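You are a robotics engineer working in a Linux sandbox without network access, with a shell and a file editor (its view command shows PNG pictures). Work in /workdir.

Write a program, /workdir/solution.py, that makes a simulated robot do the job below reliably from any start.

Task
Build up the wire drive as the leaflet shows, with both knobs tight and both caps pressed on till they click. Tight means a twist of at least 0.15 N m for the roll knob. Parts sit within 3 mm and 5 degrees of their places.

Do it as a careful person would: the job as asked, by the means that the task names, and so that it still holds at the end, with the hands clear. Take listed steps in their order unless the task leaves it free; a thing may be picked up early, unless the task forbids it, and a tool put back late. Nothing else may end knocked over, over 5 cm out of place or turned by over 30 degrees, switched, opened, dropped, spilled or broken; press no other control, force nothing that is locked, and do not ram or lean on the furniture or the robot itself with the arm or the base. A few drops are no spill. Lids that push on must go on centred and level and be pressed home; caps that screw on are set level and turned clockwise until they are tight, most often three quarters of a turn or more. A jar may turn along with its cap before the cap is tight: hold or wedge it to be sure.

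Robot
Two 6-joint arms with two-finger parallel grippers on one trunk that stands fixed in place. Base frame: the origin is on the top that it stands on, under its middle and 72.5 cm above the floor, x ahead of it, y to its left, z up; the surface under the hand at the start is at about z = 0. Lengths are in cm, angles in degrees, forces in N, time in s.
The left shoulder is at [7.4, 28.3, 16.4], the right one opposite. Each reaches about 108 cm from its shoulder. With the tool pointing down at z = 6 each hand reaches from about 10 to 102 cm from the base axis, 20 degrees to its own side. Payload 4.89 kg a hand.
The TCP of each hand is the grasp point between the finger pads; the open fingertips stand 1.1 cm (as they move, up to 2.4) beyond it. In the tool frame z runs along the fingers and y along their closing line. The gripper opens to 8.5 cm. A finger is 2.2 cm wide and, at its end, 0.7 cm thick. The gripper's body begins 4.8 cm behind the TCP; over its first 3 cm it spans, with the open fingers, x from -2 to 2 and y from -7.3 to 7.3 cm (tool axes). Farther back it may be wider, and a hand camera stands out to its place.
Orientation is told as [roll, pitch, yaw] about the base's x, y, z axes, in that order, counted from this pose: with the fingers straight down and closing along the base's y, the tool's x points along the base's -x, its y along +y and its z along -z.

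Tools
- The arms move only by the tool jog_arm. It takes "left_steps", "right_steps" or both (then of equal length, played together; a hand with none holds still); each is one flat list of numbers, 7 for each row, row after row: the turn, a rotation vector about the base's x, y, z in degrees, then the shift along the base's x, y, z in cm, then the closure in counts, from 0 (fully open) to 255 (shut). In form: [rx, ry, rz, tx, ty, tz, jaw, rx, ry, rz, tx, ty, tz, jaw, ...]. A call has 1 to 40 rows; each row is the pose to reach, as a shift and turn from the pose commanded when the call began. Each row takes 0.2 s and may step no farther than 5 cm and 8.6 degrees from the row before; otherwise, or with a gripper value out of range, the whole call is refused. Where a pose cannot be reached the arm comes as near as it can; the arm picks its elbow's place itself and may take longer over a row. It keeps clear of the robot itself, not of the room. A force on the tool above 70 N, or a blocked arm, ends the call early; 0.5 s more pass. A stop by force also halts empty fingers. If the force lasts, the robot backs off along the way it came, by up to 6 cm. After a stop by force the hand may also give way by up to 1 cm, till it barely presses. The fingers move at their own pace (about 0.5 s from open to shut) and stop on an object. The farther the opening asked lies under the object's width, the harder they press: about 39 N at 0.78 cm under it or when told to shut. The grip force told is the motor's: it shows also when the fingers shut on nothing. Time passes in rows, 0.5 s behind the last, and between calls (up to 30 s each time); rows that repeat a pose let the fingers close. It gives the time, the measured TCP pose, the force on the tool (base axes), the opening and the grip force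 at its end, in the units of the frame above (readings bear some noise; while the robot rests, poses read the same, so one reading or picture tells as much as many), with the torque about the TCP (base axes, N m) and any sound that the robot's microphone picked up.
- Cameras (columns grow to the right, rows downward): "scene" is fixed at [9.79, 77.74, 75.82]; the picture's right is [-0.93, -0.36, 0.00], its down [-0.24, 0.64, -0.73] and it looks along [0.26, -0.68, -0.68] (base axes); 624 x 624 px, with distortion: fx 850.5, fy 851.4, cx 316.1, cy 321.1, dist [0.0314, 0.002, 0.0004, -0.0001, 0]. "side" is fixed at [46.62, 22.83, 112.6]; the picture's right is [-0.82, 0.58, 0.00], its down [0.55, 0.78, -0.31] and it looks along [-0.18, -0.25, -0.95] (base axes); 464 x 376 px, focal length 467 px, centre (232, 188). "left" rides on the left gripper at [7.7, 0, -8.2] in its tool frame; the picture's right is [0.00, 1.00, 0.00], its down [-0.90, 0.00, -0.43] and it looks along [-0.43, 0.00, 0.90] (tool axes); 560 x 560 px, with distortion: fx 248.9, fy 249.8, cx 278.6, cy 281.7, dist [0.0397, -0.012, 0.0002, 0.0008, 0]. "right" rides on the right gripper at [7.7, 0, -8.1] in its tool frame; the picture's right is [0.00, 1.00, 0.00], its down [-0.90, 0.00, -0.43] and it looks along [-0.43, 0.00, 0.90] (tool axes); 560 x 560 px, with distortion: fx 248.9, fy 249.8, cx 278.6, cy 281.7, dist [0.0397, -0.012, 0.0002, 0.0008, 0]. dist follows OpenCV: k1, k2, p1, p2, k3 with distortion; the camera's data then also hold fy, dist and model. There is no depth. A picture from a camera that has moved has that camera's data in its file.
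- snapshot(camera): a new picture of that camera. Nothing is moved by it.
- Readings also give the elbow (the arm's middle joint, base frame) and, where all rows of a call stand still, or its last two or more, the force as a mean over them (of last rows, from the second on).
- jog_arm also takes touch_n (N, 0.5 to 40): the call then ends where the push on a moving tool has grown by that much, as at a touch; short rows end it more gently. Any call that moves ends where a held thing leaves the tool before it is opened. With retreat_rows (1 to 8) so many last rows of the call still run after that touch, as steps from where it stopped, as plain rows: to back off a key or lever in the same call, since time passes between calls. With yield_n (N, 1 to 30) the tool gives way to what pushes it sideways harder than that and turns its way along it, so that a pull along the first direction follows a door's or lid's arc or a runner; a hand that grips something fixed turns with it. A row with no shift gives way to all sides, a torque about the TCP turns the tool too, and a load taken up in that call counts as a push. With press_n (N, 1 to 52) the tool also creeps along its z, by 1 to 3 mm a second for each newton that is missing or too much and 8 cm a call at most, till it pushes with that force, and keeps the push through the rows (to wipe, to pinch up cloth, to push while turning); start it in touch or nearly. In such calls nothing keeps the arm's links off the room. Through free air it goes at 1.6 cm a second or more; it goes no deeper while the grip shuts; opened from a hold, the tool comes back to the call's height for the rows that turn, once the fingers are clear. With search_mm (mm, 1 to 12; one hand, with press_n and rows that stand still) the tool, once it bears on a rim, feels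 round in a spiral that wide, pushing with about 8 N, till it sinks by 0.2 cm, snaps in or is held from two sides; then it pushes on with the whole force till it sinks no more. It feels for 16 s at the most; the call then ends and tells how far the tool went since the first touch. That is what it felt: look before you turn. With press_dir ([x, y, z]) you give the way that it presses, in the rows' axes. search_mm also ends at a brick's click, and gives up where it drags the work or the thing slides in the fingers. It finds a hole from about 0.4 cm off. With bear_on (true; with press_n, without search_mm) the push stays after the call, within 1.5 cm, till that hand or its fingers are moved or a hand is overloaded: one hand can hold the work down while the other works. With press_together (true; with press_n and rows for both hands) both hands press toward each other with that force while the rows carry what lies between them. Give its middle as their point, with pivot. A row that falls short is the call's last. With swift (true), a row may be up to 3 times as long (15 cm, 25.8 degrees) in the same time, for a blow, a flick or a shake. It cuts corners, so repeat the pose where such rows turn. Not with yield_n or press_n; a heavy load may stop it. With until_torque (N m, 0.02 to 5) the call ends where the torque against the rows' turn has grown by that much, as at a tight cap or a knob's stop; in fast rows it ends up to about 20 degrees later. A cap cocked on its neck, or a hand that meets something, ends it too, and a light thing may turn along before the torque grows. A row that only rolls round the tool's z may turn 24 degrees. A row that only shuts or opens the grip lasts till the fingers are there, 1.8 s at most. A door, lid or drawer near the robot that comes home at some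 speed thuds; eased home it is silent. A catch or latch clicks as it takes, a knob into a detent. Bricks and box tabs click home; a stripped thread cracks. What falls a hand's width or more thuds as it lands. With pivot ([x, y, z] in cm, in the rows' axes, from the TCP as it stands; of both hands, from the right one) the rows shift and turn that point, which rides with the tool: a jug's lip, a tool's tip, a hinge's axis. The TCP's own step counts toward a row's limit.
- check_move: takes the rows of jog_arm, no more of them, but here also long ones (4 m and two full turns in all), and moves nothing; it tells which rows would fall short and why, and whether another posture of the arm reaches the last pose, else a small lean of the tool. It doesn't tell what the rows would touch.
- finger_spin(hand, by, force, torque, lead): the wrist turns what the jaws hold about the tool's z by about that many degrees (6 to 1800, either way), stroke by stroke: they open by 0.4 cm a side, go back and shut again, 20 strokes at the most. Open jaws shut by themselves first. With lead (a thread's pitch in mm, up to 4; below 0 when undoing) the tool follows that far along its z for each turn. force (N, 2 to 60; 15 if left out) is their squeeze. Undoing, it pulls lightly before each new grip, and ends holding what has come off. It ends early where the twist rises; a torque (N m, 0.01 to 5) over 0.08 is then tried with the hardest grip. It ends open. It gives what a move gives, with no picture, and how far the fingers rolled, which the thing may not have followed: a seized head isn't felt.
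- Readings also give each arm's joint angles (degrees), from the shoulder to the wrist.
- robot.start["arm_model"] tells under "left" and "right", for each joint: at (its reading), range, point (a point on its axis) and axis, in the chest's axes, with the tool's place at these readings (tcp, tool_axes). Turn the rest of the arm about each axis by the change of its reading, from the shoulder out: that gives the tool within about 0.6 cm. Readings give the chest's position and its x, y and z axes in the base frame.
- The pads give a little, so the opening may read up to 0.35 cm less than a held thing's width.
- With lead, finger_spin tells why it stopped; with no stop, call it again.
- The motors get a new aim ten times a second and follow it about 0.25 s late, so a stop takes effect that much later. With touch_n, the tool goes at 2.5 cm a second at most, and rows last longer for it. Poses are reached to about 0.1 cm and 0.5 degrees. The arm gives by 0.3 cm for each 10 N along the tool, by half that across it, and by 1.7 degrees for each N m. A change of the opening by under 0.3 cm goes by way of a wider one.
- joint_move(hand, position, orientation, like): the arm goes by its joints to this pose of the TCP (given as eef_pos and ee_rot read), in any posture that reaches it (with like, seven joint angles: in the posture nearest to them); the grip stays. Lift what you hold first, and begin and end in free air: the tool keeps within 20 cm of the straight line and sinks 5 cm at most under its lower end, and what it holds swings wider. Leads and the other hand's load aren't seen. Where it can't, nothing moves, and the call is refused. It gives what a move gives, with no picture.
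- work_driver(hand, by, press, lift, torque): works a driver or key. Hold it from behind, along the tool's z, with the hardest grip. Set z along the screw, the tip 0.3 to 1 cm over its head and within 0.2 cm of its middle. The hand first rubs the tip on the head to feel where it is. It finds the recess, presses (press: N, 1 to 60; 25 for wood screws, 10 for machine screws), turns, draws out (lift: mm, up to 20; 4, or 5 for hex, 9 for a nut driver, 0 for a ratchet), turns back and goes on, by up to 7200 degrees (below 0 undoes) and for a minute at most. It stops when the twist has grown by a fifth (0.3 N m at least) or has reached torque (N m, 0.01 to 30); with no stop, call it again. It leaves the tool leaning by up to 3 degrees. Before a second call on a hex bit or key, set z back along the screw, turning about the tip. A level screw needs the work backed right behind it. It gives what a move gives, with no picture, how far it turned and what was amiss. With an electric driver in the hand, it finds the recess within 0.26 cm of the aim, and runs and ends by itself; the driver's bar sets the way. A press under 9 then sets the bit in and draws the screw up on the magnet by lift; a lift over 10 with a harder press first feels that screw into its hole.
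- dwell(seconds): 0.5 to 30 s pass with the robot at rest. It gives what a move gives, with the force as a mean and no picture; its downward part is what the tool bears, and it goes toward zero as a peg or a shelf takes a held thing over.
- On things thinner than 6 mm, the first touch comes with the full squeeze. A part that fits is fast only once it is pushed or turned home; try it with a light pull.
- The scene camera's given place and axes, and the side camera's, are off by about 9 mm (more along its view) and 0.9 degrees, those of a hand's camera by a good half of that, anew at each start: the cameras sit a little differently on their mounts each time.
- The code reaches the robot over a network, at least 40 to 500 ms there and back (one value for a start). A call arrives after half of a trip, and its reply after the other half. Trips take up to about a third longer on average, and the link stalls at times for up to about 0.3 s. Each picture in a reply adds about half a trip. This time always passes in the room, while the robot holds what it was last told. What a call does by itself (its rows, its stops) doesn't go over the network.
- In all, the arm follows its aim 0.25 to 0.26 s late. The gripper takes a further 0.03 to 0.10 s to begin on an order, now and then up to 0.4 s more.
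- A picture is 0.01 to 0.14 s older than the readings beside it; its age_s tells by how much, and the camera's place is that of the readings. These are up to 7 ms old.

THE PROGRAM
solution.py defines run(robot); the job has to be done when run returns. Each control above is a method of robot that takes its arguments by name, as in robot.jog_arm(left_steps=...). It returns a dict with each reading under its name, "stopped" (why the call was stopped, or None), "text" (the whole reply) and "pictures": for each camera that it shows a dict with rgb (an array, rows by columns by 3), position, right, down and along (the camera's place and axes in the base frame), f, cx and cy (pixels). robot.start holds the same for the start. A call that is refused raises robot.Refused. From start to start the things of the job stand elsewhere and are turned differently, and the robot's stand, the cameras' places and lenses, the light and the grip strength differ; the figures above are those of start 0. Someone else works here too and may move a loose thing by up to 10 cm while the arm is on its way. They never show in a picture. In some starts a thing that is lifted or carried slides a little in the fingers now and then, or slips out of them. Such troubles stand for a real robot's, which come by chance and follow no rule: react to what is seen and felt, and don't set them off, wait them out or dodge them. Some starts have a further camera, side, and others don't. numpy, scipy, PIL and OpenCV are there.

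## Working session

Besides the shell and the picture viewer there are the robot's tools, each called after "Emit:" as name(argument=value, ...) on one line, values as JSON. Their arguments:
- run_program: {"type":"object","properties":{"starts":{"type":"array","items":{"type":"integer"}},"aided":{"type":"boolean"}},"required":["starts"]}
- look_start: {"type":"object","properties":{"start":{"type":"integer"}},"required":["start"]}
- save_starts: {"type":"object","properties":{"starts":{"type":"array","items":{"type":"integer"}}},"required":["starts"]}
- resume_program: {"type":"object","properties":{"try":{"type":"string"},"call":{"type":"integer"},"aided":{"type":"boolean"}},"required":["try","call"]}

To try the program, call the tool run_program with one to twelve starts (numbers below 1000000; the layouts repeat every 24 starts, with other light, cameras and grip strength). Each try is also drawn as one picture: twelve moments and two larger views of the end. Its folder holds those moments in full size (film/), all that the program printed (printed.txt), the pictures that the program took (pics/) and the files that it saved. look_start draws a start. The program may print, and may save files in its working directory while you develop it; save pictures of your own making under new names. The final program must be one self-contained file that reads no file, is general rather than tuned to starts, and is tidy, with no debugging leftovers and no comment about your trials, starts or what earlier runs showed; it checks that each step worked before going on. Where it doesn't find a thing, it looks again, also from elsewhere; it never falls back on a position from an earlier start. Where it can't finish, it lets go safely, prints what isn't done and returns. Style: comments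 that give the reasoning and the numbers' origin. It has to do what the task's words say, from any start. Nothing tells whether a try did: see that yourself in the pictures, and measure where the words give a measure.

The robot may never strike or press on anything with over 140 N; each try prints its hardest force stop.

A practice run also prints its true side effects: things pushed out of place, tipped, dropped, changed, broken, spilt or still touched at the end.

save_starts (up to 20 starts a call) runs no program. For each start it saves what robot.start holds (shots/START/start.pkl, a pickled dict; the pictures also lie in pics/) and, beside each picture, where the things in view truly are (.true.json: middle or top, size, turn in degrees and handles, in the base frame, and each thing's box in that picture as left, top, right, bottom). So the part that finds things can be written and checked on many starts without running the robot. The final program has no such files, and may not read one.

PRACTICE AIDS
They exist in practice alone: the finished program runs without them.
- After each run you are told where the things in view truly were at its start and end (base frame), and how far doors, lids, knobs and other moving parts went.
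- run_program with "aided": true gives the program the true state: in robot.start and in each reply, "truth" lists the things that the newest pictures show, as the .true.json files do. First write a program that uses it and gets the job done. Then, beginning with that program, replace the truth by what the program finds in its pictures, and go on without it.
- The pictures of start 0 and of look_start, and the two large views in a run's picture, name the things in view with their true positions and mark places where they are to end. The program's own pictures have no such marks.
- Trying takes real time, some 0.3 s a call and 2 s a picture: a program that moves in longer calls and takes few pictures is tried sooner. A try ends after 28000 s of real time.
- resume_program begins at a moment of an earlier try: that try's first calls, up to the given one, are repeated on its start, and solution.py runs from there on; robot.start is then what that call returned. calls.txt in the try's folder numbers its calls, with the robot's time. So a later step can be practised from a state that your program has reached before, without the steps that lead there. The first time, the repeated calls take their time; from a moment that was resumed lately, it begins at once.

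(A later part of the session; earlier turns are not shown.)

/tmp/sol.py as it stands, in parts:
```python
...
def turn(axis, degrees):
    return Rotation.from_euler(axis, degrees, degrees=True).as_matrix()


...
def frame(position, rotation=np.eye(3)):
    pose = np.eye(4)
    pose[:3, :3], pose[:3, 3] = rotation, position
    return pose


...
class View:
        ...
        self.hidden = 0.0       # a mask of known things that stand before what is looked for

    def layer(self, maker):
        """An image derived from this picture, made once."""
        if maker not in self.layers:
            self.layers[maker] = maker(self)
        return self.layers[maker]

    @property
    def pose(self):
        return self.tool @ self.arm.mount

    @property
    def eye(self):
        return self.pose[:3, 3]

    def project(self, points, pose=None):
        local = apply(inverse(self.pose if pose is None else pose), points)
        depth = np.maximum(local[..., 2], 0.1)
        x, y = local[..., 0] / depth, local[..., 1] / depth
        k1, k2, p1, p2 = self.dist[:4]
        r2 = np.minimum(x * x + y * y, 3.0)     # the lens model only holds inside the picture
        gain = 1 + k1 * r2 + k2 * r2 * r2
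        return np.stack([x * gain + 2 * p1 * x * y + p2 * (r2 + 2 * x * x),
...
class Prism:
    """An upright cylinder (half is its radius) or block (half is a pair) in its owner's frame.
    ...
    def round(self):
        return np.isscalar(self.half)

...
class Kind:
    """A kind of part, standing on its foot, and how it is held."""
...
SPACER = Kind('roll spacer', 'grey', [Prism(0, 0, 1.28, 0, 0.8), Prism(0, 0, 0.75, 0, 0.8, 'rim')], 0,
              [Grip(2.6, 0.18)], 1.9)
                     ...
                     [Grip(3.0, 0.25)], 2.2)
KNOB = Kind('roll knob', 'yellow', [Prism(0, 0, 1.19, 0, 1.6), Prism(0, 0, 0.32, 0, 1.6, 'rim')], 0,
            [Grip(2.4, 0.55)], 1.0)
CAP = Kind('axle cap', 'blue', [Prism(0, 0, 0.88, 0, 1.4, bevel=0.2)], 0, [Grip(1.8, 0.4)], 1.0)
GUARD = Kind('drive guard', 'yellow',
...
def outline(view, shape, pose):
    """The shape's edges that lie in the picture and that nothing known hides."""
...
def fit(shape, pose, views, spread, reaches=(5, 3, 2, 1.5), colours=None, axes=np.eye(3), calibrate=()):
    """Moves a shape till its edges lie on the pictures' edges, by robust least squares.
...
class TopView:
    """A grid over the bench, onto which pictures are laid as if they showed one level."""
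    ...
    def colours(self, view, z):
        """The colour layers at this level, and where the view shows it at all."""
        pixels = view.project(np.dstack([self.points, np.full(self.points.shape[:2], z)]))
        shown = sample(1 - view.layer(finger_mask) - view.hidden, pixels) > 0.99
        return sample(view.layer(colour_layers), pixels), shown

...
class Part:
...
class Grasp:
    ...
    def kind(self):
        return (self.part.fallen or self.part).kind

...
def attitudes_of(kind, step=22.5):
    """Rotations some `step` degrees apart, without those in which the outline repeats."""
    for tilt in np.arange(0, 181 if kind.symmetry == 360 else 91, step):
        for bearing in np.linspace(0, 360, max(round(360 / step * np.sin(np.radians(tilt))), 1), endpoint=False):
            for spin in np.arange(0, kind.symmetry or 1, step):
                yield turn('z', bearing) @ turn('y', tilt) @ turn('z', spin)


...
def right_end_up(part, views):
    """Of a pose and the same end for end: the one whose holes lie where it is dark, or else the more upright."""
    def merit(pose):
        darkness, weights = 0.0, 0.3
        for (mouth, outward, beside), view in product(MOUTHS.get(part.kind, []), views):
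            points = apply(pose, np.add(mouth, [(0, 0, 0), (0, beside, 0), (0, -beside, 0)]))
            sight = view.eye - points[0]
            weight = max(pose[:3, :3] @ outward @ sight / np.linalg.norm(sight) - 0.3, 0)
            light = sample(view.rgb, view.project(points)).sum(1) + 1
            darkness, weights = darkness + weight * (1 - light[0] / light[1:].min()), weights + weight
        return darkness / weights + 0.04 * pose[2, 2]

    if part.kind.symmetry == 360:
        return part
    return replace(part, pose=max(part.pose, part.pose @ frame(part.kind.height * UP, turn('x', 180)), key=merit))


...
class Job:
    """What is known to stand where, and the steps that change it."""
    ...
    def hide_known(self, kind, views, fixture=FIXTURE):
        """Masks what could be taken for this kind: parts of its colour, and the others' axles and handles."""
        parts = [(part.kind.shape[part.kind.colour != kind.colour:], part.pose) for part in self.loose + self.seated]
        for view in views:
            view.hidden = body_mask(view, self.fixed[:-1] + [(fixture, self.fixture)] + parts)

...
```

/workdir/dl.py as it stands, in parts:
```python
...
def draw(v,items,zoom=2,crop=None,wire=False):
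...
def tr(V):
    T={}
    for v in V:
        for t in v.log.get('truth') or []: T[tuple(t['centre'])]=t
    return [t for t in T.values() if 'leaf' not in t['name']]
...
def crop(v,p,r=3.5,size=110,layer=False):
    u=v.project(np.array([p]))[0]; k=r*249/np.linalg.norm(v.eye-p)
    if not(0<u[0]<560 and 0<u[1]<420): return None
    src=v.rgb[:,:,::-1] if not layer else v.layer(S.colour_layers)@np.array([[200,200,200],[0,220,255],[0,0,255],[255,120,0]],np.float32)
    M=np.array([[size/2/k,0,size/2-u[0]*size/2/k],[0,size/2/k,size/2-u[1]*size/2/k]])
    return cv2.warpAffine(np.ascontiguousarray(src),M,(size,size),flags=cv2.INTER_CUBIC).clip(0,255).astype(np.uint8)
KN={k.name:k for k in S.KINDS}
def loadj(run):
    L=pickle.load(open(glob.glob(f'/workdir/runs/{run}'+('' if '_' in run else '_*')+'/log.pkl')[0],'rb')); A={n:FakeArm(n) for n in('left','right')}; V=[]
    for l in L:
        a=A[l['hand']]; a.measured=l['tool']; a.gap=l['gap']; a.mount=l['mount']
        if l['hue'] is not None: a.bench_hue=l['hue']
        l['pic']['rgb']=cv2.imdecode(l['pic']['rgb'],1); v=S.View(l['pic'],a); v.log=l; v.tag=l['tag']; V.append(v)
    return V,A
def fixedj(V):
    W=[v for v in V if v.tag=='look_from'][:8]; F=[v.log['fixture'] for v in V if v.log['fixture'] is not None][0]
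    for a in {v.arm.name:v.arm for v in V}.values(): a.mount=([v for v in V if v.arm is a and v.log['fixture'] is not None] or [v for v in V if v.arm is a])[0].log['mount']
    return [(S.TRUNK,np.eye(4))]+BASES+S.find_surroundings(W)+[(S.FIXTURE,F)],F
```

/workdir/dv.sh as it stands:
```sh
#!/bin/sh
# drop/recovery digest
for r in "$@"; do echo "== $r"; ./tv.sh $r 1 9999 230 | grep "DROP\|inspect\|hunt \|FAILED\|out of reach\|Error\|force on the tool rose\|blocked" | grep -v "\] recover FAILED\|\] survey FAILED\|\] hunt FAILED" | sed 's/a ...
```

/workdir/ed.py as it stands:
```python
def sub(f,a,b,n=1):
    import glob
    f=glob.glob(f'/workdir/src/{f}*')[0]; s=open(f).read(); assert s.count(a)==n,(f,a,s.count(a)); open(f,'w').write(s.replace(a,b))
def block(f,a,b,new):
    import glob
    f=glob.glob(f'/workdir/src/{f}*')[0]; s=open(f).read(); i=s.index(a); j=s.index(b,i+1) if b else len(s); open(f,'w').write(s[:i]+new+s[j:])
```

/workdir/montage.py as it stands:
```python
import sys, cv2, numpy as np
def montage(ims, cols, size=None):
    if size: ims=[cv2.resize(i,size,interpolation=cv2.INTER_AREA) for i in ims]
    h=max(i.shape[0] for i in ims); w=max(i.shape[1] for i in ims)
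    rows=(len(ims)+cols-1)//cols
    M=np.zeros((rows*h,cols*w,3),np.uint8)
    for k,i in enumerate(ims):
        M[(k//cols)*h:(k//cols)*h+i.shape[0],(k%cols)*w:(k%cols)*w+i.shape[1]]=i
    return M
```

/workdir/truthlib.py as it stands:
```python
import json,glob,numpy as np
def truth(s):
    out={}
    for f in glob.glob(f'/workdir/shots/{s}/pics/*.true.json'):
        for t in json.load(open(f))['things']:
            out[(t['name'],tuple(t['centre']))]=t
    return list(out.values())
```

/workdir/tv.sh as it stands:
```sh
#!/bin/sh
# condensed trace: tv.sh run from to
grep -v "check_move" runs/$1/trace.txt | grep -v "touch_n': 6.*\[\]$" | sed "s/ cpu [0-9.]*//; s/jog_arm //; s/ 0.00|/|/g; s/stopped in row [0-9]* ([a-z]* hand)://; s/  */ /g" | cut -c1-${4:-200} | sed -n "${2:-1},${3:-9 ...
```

```bash
cd /workdir; N=30 ./dv.sh 020_start60; ./dv.sh 020_start61 | tail -n 26; ./dv.sh 020_start64 | grep -A12 "DROP 1[1-5]\|nohold the roll sp"| head -40
```

```text
== 020_start60
[69 114] === DROP 0 guide way (32.46 -13.83 16.40|89.1 0.1)
[126 197] hunt guide mid[0. 0. 1.2] tilt 0 sup 0.00 T(([16.5, 21.1, 0. ]), 0)
[172 284] plan_fetch FAILED no guide is to be seen within reach
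[224 363] hunt guide mid[0. 0. 1.2] tilt 0 sup 0.00 T(([ 27.2, -11.3, 0. ]), 0)
[224 363] plan_fetch FAILED no guide is to be seen within reach
[276 449] hunt guide mid[0. 0. 1.2] tilt 0 sup 0.00 T(([ 27.2, -11.3, 0. ]), 0)
[276 449] plan_fetch FAILED no guide is to be seen within reach
[345 570] inspect [ 27.2 -11.2 0.6] guide mid[ 27.2 -11.3 1.2] tilt 2 sup 0.79 T(([0., 0., 0.]), 0)
[345 570] hunt guide mid[ 27.2 -11.3 1.2] tilt 2 sup 0.79 T(([0., 0., 0.]), 0)
[380 598] set_down FAILED the right arm did not get through: the held thing left the tool; the commanded pose is now the measured one
[437 683] hunt guide mid[0. 0. 1.2] tilt 0 sup 0.00 T(([26.5, -7. , -0.2]), 90)
[437 683] plan_fetch FAILED no guide is to be seen within reach
[489 766] hunt guide mid[0. 0. 1.2] tilt 0 sup 0.00 T(([26.5, -7. , -0.2]), 90)
[489 766] plan_fetch FAILED no guide is to be seen within reach
[558 887] inspect [26.4 -6.8 0.6] guide mid[26.5 -7. 1. ] tilt 90 sup 0.80 T(([0., 0., 0.]), 90)
[558 887] hunt guide mid[26.5 -7. 1. ] tilt 90 sup 0.80 T(([0., 0., 0.]), 90)
[589 950] inspect [ 20. -11.9 1. ] guide mid[ 19.9 -11.9 1.2] tilt 0 sup 0.88 T(([ 0., 0., -0.]), 0)
[600 970] insert FAILED the right arm did not get through: the held thing left the tool; the commanded pose is now the measured one
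[674 1091] inspect [ 22.4 -10.8 0.6] guide mid[ 22. -10.9 1.2] tilt 88 sup 0.16 T(([-0. , -0.1, -0.2]), 90)
[674 1091] hunt guide mid[ 22. -10.9 1.2] tilt 88 sup 0.16 T(([-0. , -0.1, -0.2]), 90)
[674 1091] plan_fetch FAILED no guide is to be seen within reach
Not done, still to be put in: wire guide, roll spacer, roll spacer, pressure arm, pressure arm, drive roll, drive roll, pressure roll, pressure roll, roll knob, roll knob, axle cap, axle cap, drive gu
seated 2 t 1103.8 calls 676
[529 916] hunt axle cap mid[ 32.7 -27.7 0.7] tilt 2 sup 0.86 T(([ 0., -0., 0.]), 0)
[631 1112] === DROP 7 drive roll way (32.83 -8.83 16.66|-0.1 0.2)
[813 1577] === DROP 12 roll knob way (32.52 -1.26 13.41|45.4 0.2)
[887 1696] inspect [ 26.8 -10.8 0.6] roll knob mid[ 26.7 -10.4 1.2] tilt 87 sup 0.60 T(([-0., -0., -0.]), 90)
[887 1696] hunt roll knob mid[ 26.7 -10.4 1.2] tilt 87 sup 0.60 T(([-0., -0., -0.]), 90)
[891 1709] plan_fetch FAILED no roll knob is to be seen within reach
[960 1820] inspect [ 26.8 -10.8 0.6] roll knob mid[ 26.7 -10.4 1.2] tilt 89 sup 0.58 T(([-0., 0., 0.]), 90)
[960 1820] hunt roll knob mid[ 26.7 -10.4 1.2] tilt 89 sup 0.58 T(([-0., 0., 0.]), 90)
[964 1835] plan_fetch FAILED no roll knob is to be seen within reach
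[1033 1944] inspect [ 26.8 -10.4 0.6] roll knob mid[ 26.7 -10.4 1.2] tilt 88 sup 0.57 T(([-0., 0., 0.]), 90)
[1033 1944] hunt roll knob mid[ 26.7 -10.4 1.2] tilt 88 sup 0.57 T(([-0., 0., 0.]), 90)
[1037 1959] plan_fetch FAILED no roll knob is to be seen within reach
[1106 2070] inspect [ 26.8 -10.8 0.6] roll knob mid[ 26.7 -10.4 1.2] tilt 88 sup 0.59 T(([-0., 0., 0.]), 90)
[1106 2070] hunt roll knob mid[ 26.7 -10.4 1.2] tilt 88 sup 0.59 T(([-0., 0., 0.]), 90)
[1110 2083] plan_fetch FAILED no roll knob is to be seen within reach
[1179 2194] inspect [ 26.8 -10.8 0.6] roll knob mid[ 26.7 -10.4 1.2] tilt 90 sup 0.57 T(([-0., 0., -0.]), 90)
[1179 2194] hunt roll knob mid[ 26.7 -10.4 1.2] tilt 90 sup 0.57 T(([-0., 0., -0.]), 90)
[1183 2206] plan_fetch FAILED no roll knob is to be seen within reach
[1252 2317] inspect [ 26.8 -10.8 0.6] roll knob mid[ 26.7 -10.4 1.2] tilt 88 sup 0.57 T(([ 0., 0., -0.]), 90)
[1252 2317] hunt roll knob mid[ 26.7 -10.4 1.2] tilt 88 sup 0.57 T(([ 0., 0., -0.]), 90)
[1256 2331] plan_fetch FAILED no roll knob is to be seen within reach
[1325 2440] inspect [ 26.8 -10.4 0.6] roll knob mid[ 26.7 -10.4 1.2] tilt 89 sup 0.59 T(([ 0., 0., -0.]), 90)
[1325 2440] hunt roll knob mid[ 26.7 -10.4 1.2] tilt 89 sup 0.59 T(([ 0., 0., -0.]), 90)
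[1329 2456] plan_fetch FAILED no roll knob is to be seen within reach
Not done, still to be put in: roll knob, axle cap, axle cap, drive guard
seated 12 t 2455.7 calls 1329
[271 465] pick FAILED nohold the roll spacer: they shut to 0.0 cm
[422 740] === DROP 7 drive roll way (33.97 -21.48 16.39|1.5 0.2)
[479 825] hunt drive roll mid[ 34. -17.2 8. ] tilt 66 sup 0.75 T(([ 0. , -0. , 0.1]), 114)
[496 892] {} [25.9, 5.13, 18.22] [-0.5, -0.5, 0.5] 4.48 ['right hand out of reach, approached as far as the arm can: row 10 (row 10: the arm would mee
[497 894] inspect FAILED the right arm did not get through: out of reach
[568 1018] inspect [ 52.8 -26.8 0.6] roll knob mid[ 53.1 -26.7 0.8] tilt 1 sup 0.73 T(([ 0., -0., 0.]), 0)
[568 1018] hunt roll knob mid[ 53.1 -26.7 0.8] tilt 1 sup 0.73 T(([ 0., -0., 0.]), 0)
[617 1112] === DROP 8 drive roll plate (35.84 -10.98 16.49|-13.8 0.0)
[704 1248] === DROP 9 proll plate (38.25 -12.06 16.43|38.7 0.1)
[759 1330] hunt proll mid[ 37. -10.5 7.5] tilt 89 sup 0.74 T(([ 0., -0., 0.]), 90)
[791 1428] inspect [28.1 0. 1. ] proll mid[28.1 0. 0.5] tilt 1 sup 0.84 TNone
[854 1544] === DROP 11 roll knob tumble (40.49 -38.68 8.32|-27.8 48.9)
[925 1661] inspect [ 30. -33.6 0.6] roll knob mid[ 30.3 -33.4 0.8] tilt 2 sup 0.78 T(([-0., -0., 0.]), 0)
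[925 1661] hunt roll knob mid[ 30.3 -33.4 0.8] tilt 2 sup 0.78 T(([-0., -0., 0.]), 0)
[952 1849] pick FAILED nohold the roll knob: they touched something on the way down
[1017 1951] pick FAILED nohold the roll knob: they touched something on the way down
The wire drive is built up.
seated 16 t 2322.6 calls 1154
```

```bash
cd /workdir; N=70 ./dv.sh 020_start66 | cut -c1-140
```

```text
== 020_start66
[69 110] === DROP 0 guide way (30.07 0.39 13.72|-0.2 0.2)
[126 184] hunt guide mid[26.6 -0.6 7.2] tilt 1 sup 0.70 T(([-0., -0., 0.]), 0)
[154 249] inspect [36. 55.9 1. ] guide mid[36. 55.9 1.2] tilt 1 sup 0.88 T(([0., 0., 0.]), 0)
[202 331] insert FAILED the guide is not seen on its seat
[254 400] hunt guide mid[30. 8. 7.2] tilt 1 sup 0.74 T(([ 0., -0., 0.]), 0)
[267 429] === DROP 3 roll spacer way (25.20 11.22 16.48|-53.5 0.2)
[451 723] === DROP 7 drive roll plate (32.95 -1.16 16.47|26.3 0.0)
[538 823] inspect [ 12. -48. 0.6] drive roll mid[ 11.8 -47.1 1.9] tilt 79 sup 0.39 T(([19.9, 26.6, -1.3]), 0)
[538 823] hunt drive roll mid[33. -1.5 7. ] tilt 13 sup 0.75 T(([ 0., -0., -0.]), 12)
[566 902] inspect [ 37.9 -40. 1. ] drive roll mid[ 37.9 -40. 0.6] tilt 1 sup 0.72 T(([-0., 0., -0.]), 0)
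[595 949] === DROP 8 drive roll way (40.08 -32.56 16.66|-4.8 0.2)
[709 1126] === DROP 10 proll way (40.30 -0.76 16.59|145.0 0.2)
[783 1236] inspect [ 49.2 -14. 0.6] proll mid[ 49.2 -14.6 0.9] tilt 13 sup 0.72 T(([ 0., 0., -0.]), 166)
[783 1236] hunt proll mid[ 49.2 -14.6 0.9] tilt 13 sup 0.72 T(([ 0., 0., -0.]), 166)
[812 1290] inspect [ 51.9 -35.9 1. ] proll mid[ 51.9 -35.9 0.6] tilt 1 sup 0.77 T(([0., 0., 0.]), 180)
[842 1341] === DROP 11 roll knob tumble (40.41 -42.45 9.98|-6.4 46.2)
[916 1452] inspect [ 33.2 -41.2 0.6] roll knob mid[ 33.3 -41.9 0.7] tilt 16 sup 0.24 T(([-0. , 0.2, 0.1]), 180)
[916 1452] hunt roll knob mid[ 33.3 -41.9 0.7] tilt 16 sup 0.24 T(([-0. , 0.2, 0.1]), 180)
[949 1643] plan_fetch FAILED no roll knob is to be seen within reach
[1018 1746] inspect [ 33.2 -41.2 0.6] roll knob mid[ 33.3 -41.9 0.7] tilt 15 sup 0.24 T(([-0. , 0.2, 0.1]), 180)
[1018 1746] hunt roll knob mid[ 33.3 -41.9 0.7] tilt 15 sup 0.24 T(([-0. , 0.2, 0.1]), 180)
[1018 1746] plan_fetch FAILED no roll knob is to be seen within reach
[1089 1853] inspect [ 32.8 -42. 0.6] roll knob mid[ 33.3 -41.9 0.7] tilt 11 sup 0.26 T(([-0. , 0.2, 0.1]), 180)
[1089 1853] hunt roll knob mid[ 33.3 -41.9 0.7] tilt 11 sup 0.26 T(([-0. , 0.2, 0.1]), 180)
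[1089 1853] plan_fetch FAILED no roll knob is to be seen within reach
[1160 1959] inspect [ 33.2 -41.2 0.6] roll knob mid[ 33.3 -41.8 0.4] tilt 3 sup 0.26 T(([-0. , 0.1, 0.4]), 180)
[1160 1959] hunt roll knob mid[ 33.3 -41.8 0.4] tilt 3 sup 0.26 T(([-0. , 0.1, 0.4]), 180)
[1160 1959] plan_fetch FAILED no roll knob is to be seen within reach
[1231 2065] inspect [ 33.2 -41.2 0.6] roll knob mid[ 33.4 -41.8 0.8] tilt 16 sup 0.25 T(([-0.1, 0.1, 0. ]), 180)
[1231 2065] hunt roll knob mid[ 33.4 -41.8 0.8] tilt 16 sup 0.25 T(([-0.1, 0.1, 0. ]), 180)
[1231 2065] plan_fetch FAILED no roll knob is to be seen within reach
[1302 2172] inspect [ 33.2 -41.2 0.6] roll knob mid[ 33.4 -41.8 0.8] tilt 16 sup 0.28 T(([-0.1, 0.1, -0. ]), 180)
[1302 2172] hunt roll knob mid[ 33.4 -41.8 0.8] tilt 16 sup 0.28 T(([-0.1, 0.1, -0. ]), 180)
[1302 2172] plan_fetch FAILED no roll knob is to be seen within reach
[1372 2271] === DROP 12 roll knob tumble (37.21 -27.78 9.86|8.5 52.4)
[1446 2380] inspect [ 32.4 -28.8 0.6] roll knob mid[ 32.4 -28.5 1.2] tilt 88 sup 0.52 T(([ 0., -0., -0.]), 90)
[1446 2380] hunt roll knob mid[ 32.4 -28.5 1.2] tilt 88 sup 0.52 T(([ 0., -0., -0.]), 90)
[1480 2437] inspect [ 38.1 -39.9 1. ] roll knob mid[ 38.3 -40.2 0.7] tilt 13 sup 0.20 TNone
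[1480 2437] plan_fetch FAILED no roll knob is to be seen within reach
Not done, still to be put in: roll knob, axle cap, axle cap, drive guard
seated 12 t 2443.4 calls 1482
```

```bash
cd /workdir; cat > t30.py <<'E'
from dl import *
# crops of inspect views: run call_hi x y z ...
rows=[]
a=sys.argv[1:]
while a:
    run,c,x,y,z=a[:5]; a=a[5:]; V,A=loadj(run); fixed,F=fixedj(V); c=int(c)
    W=[v for v in V if v.log['call']<=c][-6:]
    p=np.array([x,y,z],float); ims=[crop(v,p,2.6,200) for v in W]; ims=[i if i is not None else np.zeros((200,200,3),np.uint8) for i in ims]
    rows.append(np.hstack(ims))
cv2.imwrite('v/a.png',np.vstack(rows))
E
python3 t30.py 020_start66 916 33.3 -41.7 0.8  020_start66 1446 32.4 -28.5 1.2 020_start66 1480 38.3 -40.2 0.8 020_start64 925 30.3 -33.4 0.8 020_start60 674 22 -11 1
```

```text
(no output)
```

View /workdir/v/a.png

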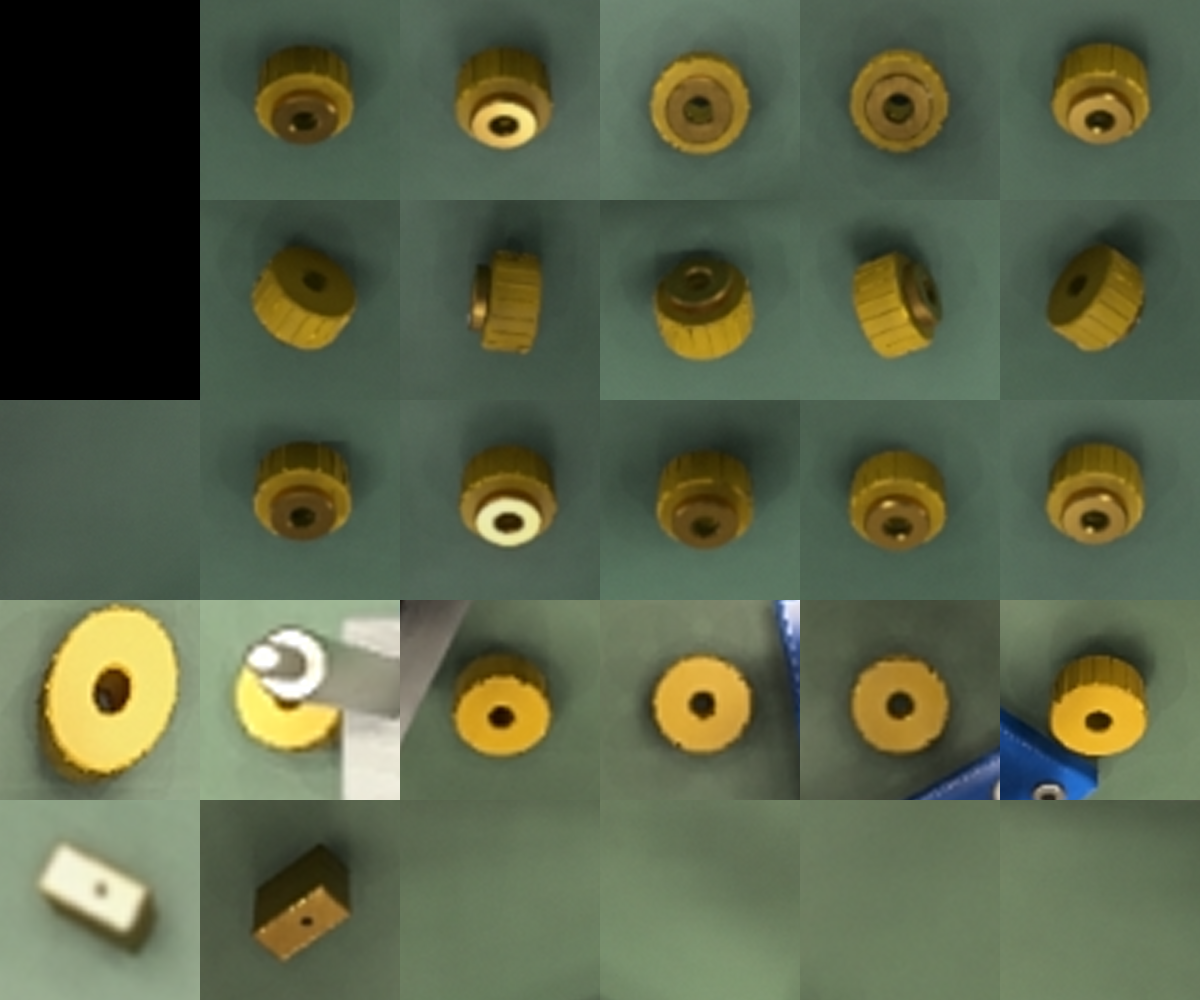

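```bash
cd /workdir; N=90 ./dv.sh 020_start63 020_start65 | grep "inspect\|==" | grep -v "DROP" | cut -c1-130; cat > t31.py <<'E'
from dl import *
V,A=loadj('020_start66'); fixed,F=fixedj(V)
sets=[]
for c,p,R in [(916,(33.3,-41.7,1.6),S.turn('x',180)),(1480,(38.1,-40,1.6),S.turn('x',180))]:
    W=[v for v in V if v.log['call']<=c][-5:]; sets.append((W,S.frame(p,R)))
for r in (.7,.75,.8,.85,.9):
    row=[]
    for h in (.3,.35,.4,.45,.5):
        sh=[S.Prism(0,0,1.19,h,1.6),S.Prism(0,0,r,0,h),S.Prism(0,0,.3,0,1.6,'rim')]
        row.append(np.mean([S.fit(sh,p,W,(.3,.3,.1,0,0,0),(6,4,3,2,1.5))[1] for W,p in sets]))
    print(r,np.array(row))
E
python3 t31.py
```

```text
== 020_start63
[138 203] inspect [37.6 43.2 0.6] guide mid[37.1 42.8 1.2] tilt 0 sup 0.86 T(([0., 0., 0.]), 0)
[149 231] inspect [ 20.4 -26.8 0.6] axle cap mid[ 20.4 -26.5 0.7] tilt 3 sup 0.79 T(([0., 0., 0.]), 0)
[528 828] inspect [34.4 38.4 0.6] drive roll mid[34.2 37.4 1.3] tilt 23 sup 0.77 T(([ 0., -0., -0.]), 22)
[557 882] inspect [40. 44. 1.] drive roll mid[40. 44. 0.6] tilt 0 sup 0.80 T(([ 0., 0., -0.]), 0)
[692 1102] inspect [21.6 3.6 0.6] roll knob mid[22.2 3.5 1.1] tilt 43 sup 0.63 T(([-0., -0., -0.]), 46)
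[721 1163] inspect [30.1 20. 1. ] roll knob mid[30.1 20. 0.8] tilt 0 sup 0.74 T(([ 0., -0., 0.]), 0)
[839 1616] inspect [38.4 20.4 0.6] axle cap mid[38.6 20.5 0.9] tilt 92 sup 0.88 T(([ 0.1, -0.1, 0. ]), 90)
[873 1669] inspect [36. 26. 1.] axle cap mid[36. 26.8 0.7] tilt 0 sup 0.91 T(([0., 0., 0.]), 0)
[991 1846] inspect [ 30. -16. 0.6] axle cap mid[ 29.6 -16.6 0.8] tilt 178 sup 0.84 T(([ 0.1, 0. , -0.1]), 180)
[1026 1907] inspect [ 38. -47.9 1. ] axle cap mid[ 37.7 -47.8 0.9] tilt 93 sup 0.75 T(([ 0., -0., 0.]), 90)
[1060 1960] inspect [ 38. -52. 1.] axle cap mid[ 38.2 -51.1 0.6] tilt 1 sup 0.91 T(([-0. , -0. , 0.1]), 0)
== 020_start65
[729 1107] inspect [36. 28. 1.] proll mid[36. 28. 0.6] tilt 1 sup 0.82 T(([-0., -0., 0.]), 0)
[880 1619] inspect [20. 0. 1.] axle cap mid[20. 0. 0.6] tilt 1 sup 0.84 T(([-0. , -0. , 0.1]), 0)
[1013 1827] inspect [ 36.1 -14. 1. ] axle cap mid[ 36.1 -13.9 0.7] tilt 1 sup 0.93 T(([-0., 0., 0.]), 0)
0.7 [0.41 0.42 0.42 0.42 0.44]
0.75 [0.41 0.42 0.44 0.46 0.47]
0.8 [0.44 0.45 0.47 0.48 0.49]
0.85 [0.61 0.5  0.49 0.45 0.45]
0.9 [0.53 0.42 0.5  0.51 0.49]
```

```bash
cd /workdir; cat > t31.py <<'E'
from dl import *
from scipy.optimize import minimize
V,A=loadj('020_start66'); fixed,F=fixedj(V)
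def shape(r,h,R=1.19,H=1.6): return [S.Prism(0,0,R,h,H),S.Prism(0,0,r,0,h),S.Prism(0,0,.3,0,H,'rim')]
sh=shape(.85,.4); rows=[]
for c,p in [(916,(33.3,-41.7,1.6)),(1446,None)]:
    W=[v for v in V if v.log['call']<=c][-5:]
    t=min([t for t in tr(W) if t['name']=='roll knob'],key=lambda t:abs(t['centre'][1]+(41.7 if p else 28.5))); print(t)
    if p: P=S.fit(sh,S.frame([*t['centre'][:2],1.6],S.turn('x',180)),W,(.1,.1,0,0,0,0),(3,2,1.5))
    else:
        P=max([S.fit(sh,S.frame(t['centre'],S.turn('z',a)@S.turn('y',90))@S.frame([0,0,-.8]),W,(.2,.2,.1,3,3,10),(5,3,2,1.5)) for a in range(0,360,15)],key=lambda r:r[1])
    print(P[1],P[0][:3,3]); ims=[]
    for v in W:
        u=v.project(np.array([t['centre']]))[0]; ims.append(draw(v,[(sh,P[0])],4,(*(u-38).round(),*(u+38).round())))
    rows.append(np.hstack(ims))
cv2.imwrite('v/a.png',np.vstack(rows))
E
python3 t31.py
```

```text
{'name': 'roll knob', 'centre': [33.3, -41.7, 0.8], 'size': [2.4, 2.4, 1.6], 'yaw': -99.0, 'tilt': 180, 'foot_top_z': [0.0, 1.6]}
0.5744411426738315 [ 33.34 -41.72   1.6 ]
{'name': 'roll knob', 'centre': [32.4, -28.5, 1.2], 'size': [2.4, 2.4, 1.6], 'yaw': -81.0, 'tilt': 90, 'foot_top_z': [-0.3, 2.7]}
0.6131010623346459 [ 31.61 -28.6    1.23]
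```

View /workdir/v/a.png

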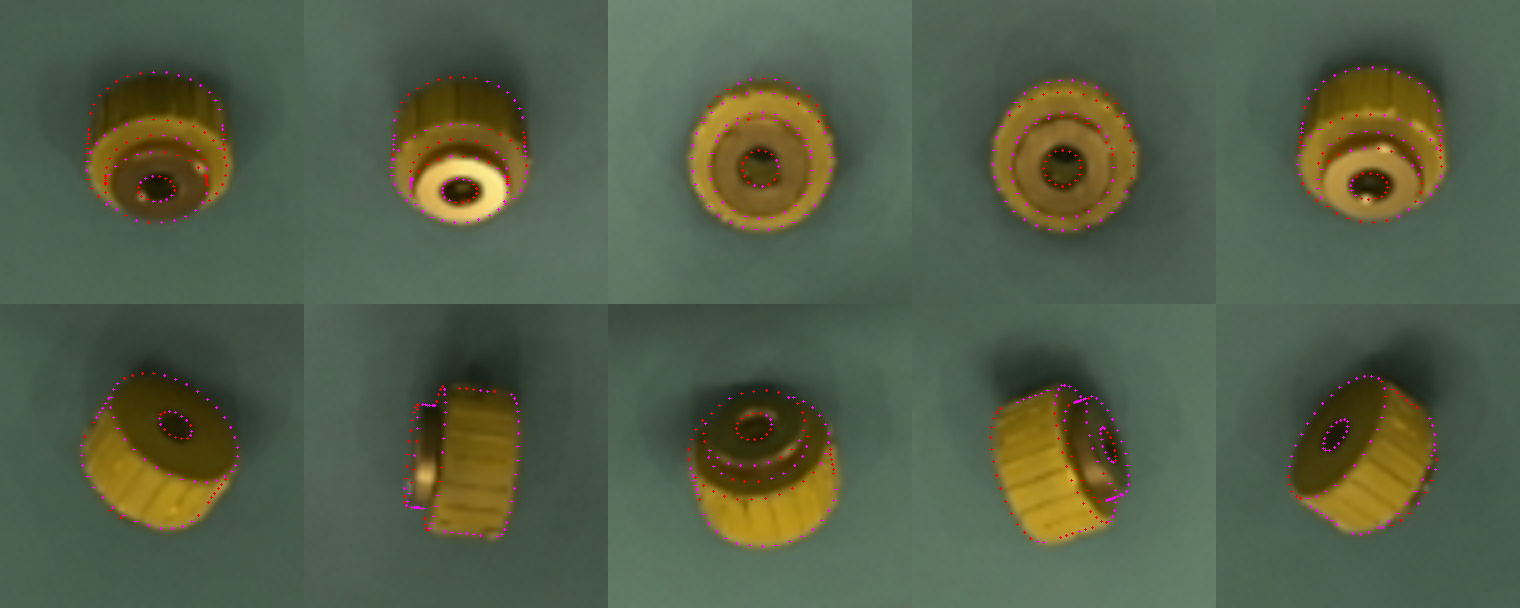

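```bash
cd /workdir; cat > t31.py <<'E'
from dl import *
V,A=loadj('020_start66'); fixed,F=fixedj(V)
def shape(r,h,b,R,hole): return [S.Prism(0,0,R,h,1.6),S.Prism(0,0,r,0,h,bevel=b),S.Prism(0,0,hole,0,1.6,'rim')]
sets=[([v for v in V if v.log['call']<=916][-5:],S.frame([33.34,-41.72,1.6],S.turn('x',180))),([v for v in V if v.log['call']<=1480][-5:],S.frame([38.2,-40,1.6],S.turn('x',180)))]
W=[v for v in V if v.log['call']<=1446][-5:]
sets.append((W,max([S.fit(shape(.85,.4,.1,1.19,.3),S.frame([32.4,-28.5,1.2],S.turn('z',a)@S.turn('y',90))@S.frame([0,0,-.8]),W,(.2,.2,.1,3,3,10),(5,3,2,1.5)) for a in range(0,360,30)],key=lambda r:r[1])[0]))
V2,_=loadj('020_start64'); fixedj(V2); sets.append(([v for v in V2 if v.log['call']<=925][-5:],S.frame([30.3,-33.4,0])))
x=[.85,.4,.1,1.19,.3]
def sc(x): return [S.fit(shape(*x),p,W,(.3,.3,.1,2,2,2),(5,3,2,1.5))[1] for W,p in sets]
for it in range(2):
  for i,vals in enumerate([(.78,.8,.82,.85,.88,.9),(.34,.37,.4,.43,.46),(.03,.06,.1,.14),(1.15,1.17,1.19,1.21,1.23),(.26,.28,.3,.32,.34)]):
    r=[np.mean(sc(x[:i]+[v]+x[i+1:])) for v in vals]; x[i]=vals[int(np.argmax(r))]; print(i,np.array(r),x)
print(np.array(sc(x)))
E
python3 t31.py | tail -6; python3 t30.py 020_start66 812 51.9 -35.9 0.6  020_start65 729 36 28 0.6 020_start66 566 37.9 -40 0.6 020_start64 479 34 -17.2 8 020_start64 759 37 -10.5 7.5
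```

```text
0 [0.67 0.68 0.69 0.69 0.66 0.63] [0.82, 0.46, 0.14, 1.19, 0.34]
1 [0.64 0.66 0.67 0.69 0.69] [0.82, 0.46, 0.14, 1.19, 0.34]
2 [0.67 0.68 0.69 0.69] [0.82, 0.46, 0.1, 1.19, 0.34]
3 [0.64 0.68 0.69 0.68 0.64] [0.82, 0.46, 0.1, 1.19, 0.34]
4 [0.65 0.67 0.68 0.69 0.69] [0.82, 0.46, 0.1, 1.19, 0.34]
[0.71 0.69 0.63 0.76]
```

View /workdir/v/a.png

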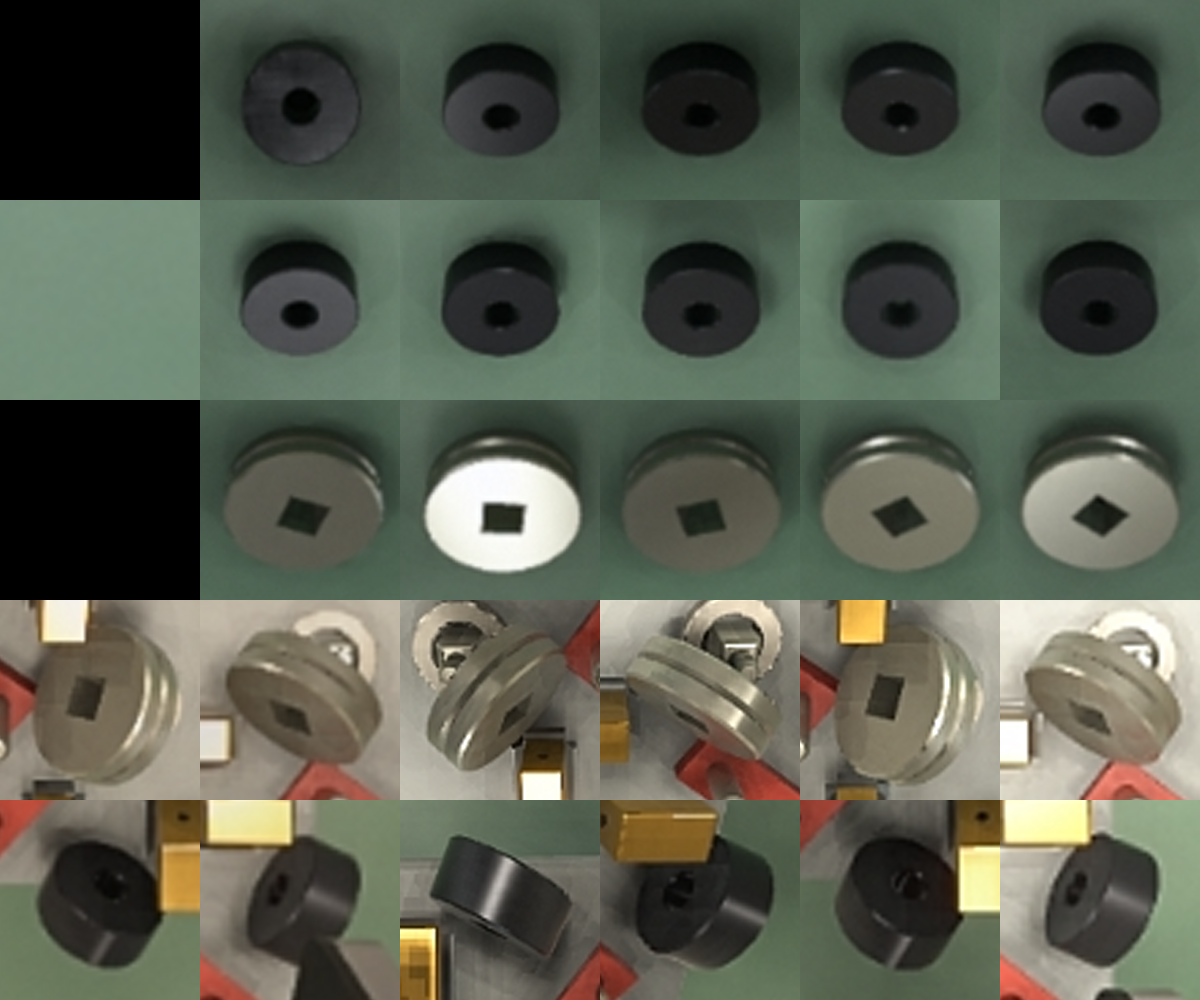

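```bash
cd /workdir; cat > /tmp/e.py <<'E'
from ed import *
sub('p2','''KNOB = Kind('roll knob', 'yellow', [Prism(0, 0, 1.19, 0, 1.6), Prism(0, 0, 0.32, 0, 1.6, 'rim')], 0,
''','''KNOB = Kind('roll knob', 'yellow',
            [Prism(0, 0, 1.19, 0.44, 1.6), Prism(0, 0, 0.82, 0, 0.44, bevel=0.1), Prism(0, 0, 0.33, 0, 1.6, 'rim')], 0,
''')
sub('p2','''    @property
    def radius(self):
''','''    @property
    def reversible(self):
        """Whether its outline is the same end for end."""
        return all(prism.shows == 'rim' for prism in self.shape[1:])

    @property
    def radius(self):
''')
sub('p6',"np.arange(0, 181 if kind.symmetry == 360 else 91, step)","np.arange(0, 91 if kind.reversible else 181, step)")
sub('p6',"    if part.kind.symmetry == 360:\n        return part","    if not part.kind.reversible:\n        return part")
E
python3 /tmp/e.py; cat > t32.py <<'E'
from dl import *
V,A=loadj('020_start60'); fixed,F=fixedj(V)
g=[v for v in V if 70<v.log['call']<=126]; print(len(g)); nx=[v for v in V if v.log['call']>126][0]
J=S.Job.__new__(S.Job); J.fixed=fixed; J.fixture=F; J.loose=[S.Part(KN[n],p) for n,p in nx.log['loose']]; J.seated=[]
J.hide_known(S.GUIDE,g); p=np.array([27.2,-11.3,.6]); top=S.TopView(p[:2]-.01,p[:2]+.5,.4)
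for v in g:
    c,s=top.colours(v,.6); print(v.eye.round(),s[0,0],c[0,0])
ims=[crop(v,p,4,150) for v in g]; ims=[i if i is not None else np.zeros((150,150,3),np.uint8) for i in ims]
cv2.imwrite('v/a.png',np.vstack([np.hstack(ims[:8]),np.hstack(ims[8:16])]))
E
python3 t32.py
```

```text
16
[34. 36. 41.] False [0. 0. 0. 0.]
[25. 36. 41.] False [0. 0. 0. 0.]
[20. 13. 41.] True [0. 1. 0. 0.]
[34. 13. 41.] True [0. 1. 0. 0.]
[ 34. -36.  40.] True [0.   0.96 0.   0.  ]
[ 24. -36.  41.] True [0. 1. 0. 0.]
[ 20. -13.  41.] True [0. 1. 0. 0.]
[ 34. -13.  40.] True [1. 0. 0. 0.]
[36. -7. 25.] False [0.63 0.37 0.   0.  ]
[ 28. -15.  25.] True [1. 0. 0. 0.]
[ 36. -23.  25.] False [0.65 0.29 0.   0.  ]
[ 33. -15.  33.] True [1. 0. 0. 0.]
[36. -7. 26.] False [1. 0. 0. 0.]
[ 28. -15.  26.] True [0.2  0.05 0.   0.  ]
[ 36. -23.  26.] False [0.86 0.11 0.   0.  ]
[ 33. -15.  33.] True [1. 0. 0. 0.]
```

View /workdir/v/a.png

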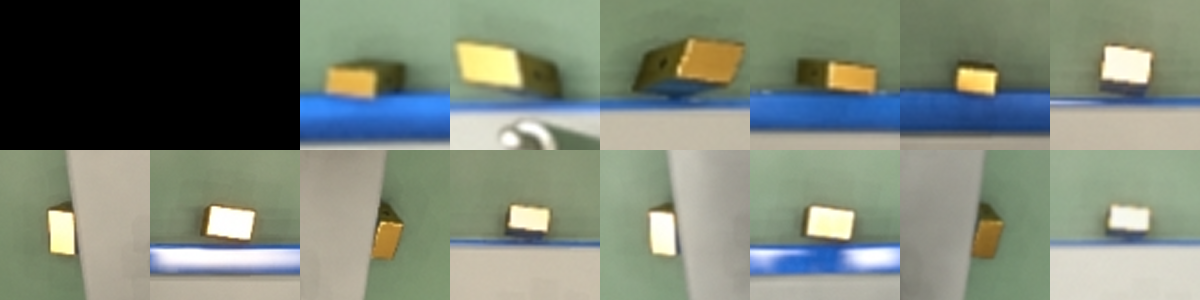

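```bash
cd /workdir; ./tv.sh 020_start66 1 9999 200 | grep -B7 "not seen on its seat" | cut -c1-170; echo; ./tv.sh 020_start64 1 9999 200 | grep -B4 "pick FAILED" | grep -v "head pan" | cut -c1-190; grep -h "shows_at sup" runs/020_*/trace.txt | awk '{print $5}' | sort -n | head -8 | tr '\n' ' '
```

```text
[197 324] {} [29.81, 8.06, 11.16] [0.5, 0.7, -0.8] 2.0 ['head pan, tilt: [-0.4, 64.0]']
[198 324] look 45 held err(tool) [-0.05 -0.04 0.01] yaw -0 tilt 0
[198 324] check_hold sup 0.76 diff 0.04 1.4
[199 328] {'touch_n': 10} [30.02, 7.98, 9.19] [1.5, -0.7, 0.7] 2.0 ['head pan, tilt: [-0.4, 64.0]', ' touch']
[200 330] {} [30.02, 7.98, 9.18] [0.6, -0.2, 1.0] 2.65 ['head pan, tilt: [-0.4, 64.0]']
[201 331] {} [30.09, 7.98, 14.45] [-0.3, -0.3, 0.5] 2.65 ['head pan, tilt: [-0.4, 64.0]']
[202 331] shows_at sup 0.77 diff 0.04 0.0
[202 331] insert FAILED the wire guide is not seen on its seat

[262 452] shows_at sup 0.78 diff 0.05 0.0
[262 452] insert SEATED 4
[262 452] plan_direct none
[263 452] plan_fetch right roll spacer (17.28 -22.95|89.9 0.0) w2.6 tool(17.53 -22.81 2.79|29.9 20.0) room 3.60
[271 465] pick FAILED the fingers did not get hold of the roll spacer: they shut to 0.0 cm
--
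[941 1834] finger_spin {'hand': 'right', 'by': 1440, 'force': 20, 'torque': 0.25, 'lead': 1.0} [32.93, -23.75, 10.79] [1.1, 0.2, 0.8] 3.64 ['fingers rolled: 47.0', 'strokes: 2', 'stopped: th
[943 1837] insert SEATED 12
[945 1837] plan_direct right roll knob (30.35 -33.34|64.6 0.0) w2.4 tool(30.35 -33.34 2.93|94.6 0.0) room 0.37 yaw 135
[950 1846] {'touch_n': 6} [30.41, -33.28, 3.27] [0.6, -0.2, 0.3] 3.12 [' touch']
[952 1849] pick FAILED the fingers did not get hold of the roll knob: they touched something on the way down
[1006 1930] survey F(35.78 -19.98|-0.1 0.0) 4 loose []
[1010 1940] plan_direct right roll knob (30.32 -33.35|91.8 0.0) w2.4 tool(30.32 -33.35 2.93|76.8 0.0) room 0.32 yaw 105
[1015 1949] {'touch_n': 6} [30.43, -33.18, 3.23] [-1.8, -0.9, 2.3] 3.06 [' touch']
[1017 1951] pick FAILED the fingers did not get hold of the roll knob: they touched something on the way down
0.57 0.58 0.62 0.63 0.64 0.65 0.65 0.66 
```

```bash
cd /workdir; cat > t33.py <<'E'
from dl import *
V,A=loadj('020_start64'); fixed,F=fixedj(V)
for v in V:
    if 255<v.log['call']<300: print(v.log['call'],v.tag,[t['centre'] for t in v.log['truth'] if t['name']=='roll spacer'])
v=[v for v in V if v.tag=='pick' and 263<v.log['call']<271][0]
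print(len(S.outline(v,S.SPACER.shape,S.frame([17.28,-22.95,0]))))
cv2.imwrite('v/a.png',draw(v,[(S.SPACER.shape,S.frame([17.28,-22.95,0]))],1))
E
python3 t33.py | head -8
```

```text
258 check_hold [[17.3, -23.0, 0.4], [32.9, -23.6, 9.9]]
262 insert [[17.3, -23.0, 0.4], [33.0, -23.7, 6.4]]
266 pick [[17.3, -23.0, 0.4], [33.0, -23.7, 6.4]]
276 look_from [[9.5, -21.4, 0.4], [33.0, -23.7, 6.4]]
279 look_from [[9.5, -21.4, 0.4], [33.0, -23.7, 6.4]]
282 look_from [[9.5, -21.4, 0.4], [33.0, -23.7, 6.4]]
285 look_from [[9.5, -21.4, 0.4], [33.0, -23.7, 6.4]]
290 look_from [[9.5, -21.4, 0.4], [33.0, -23.7, 6.4]]
```

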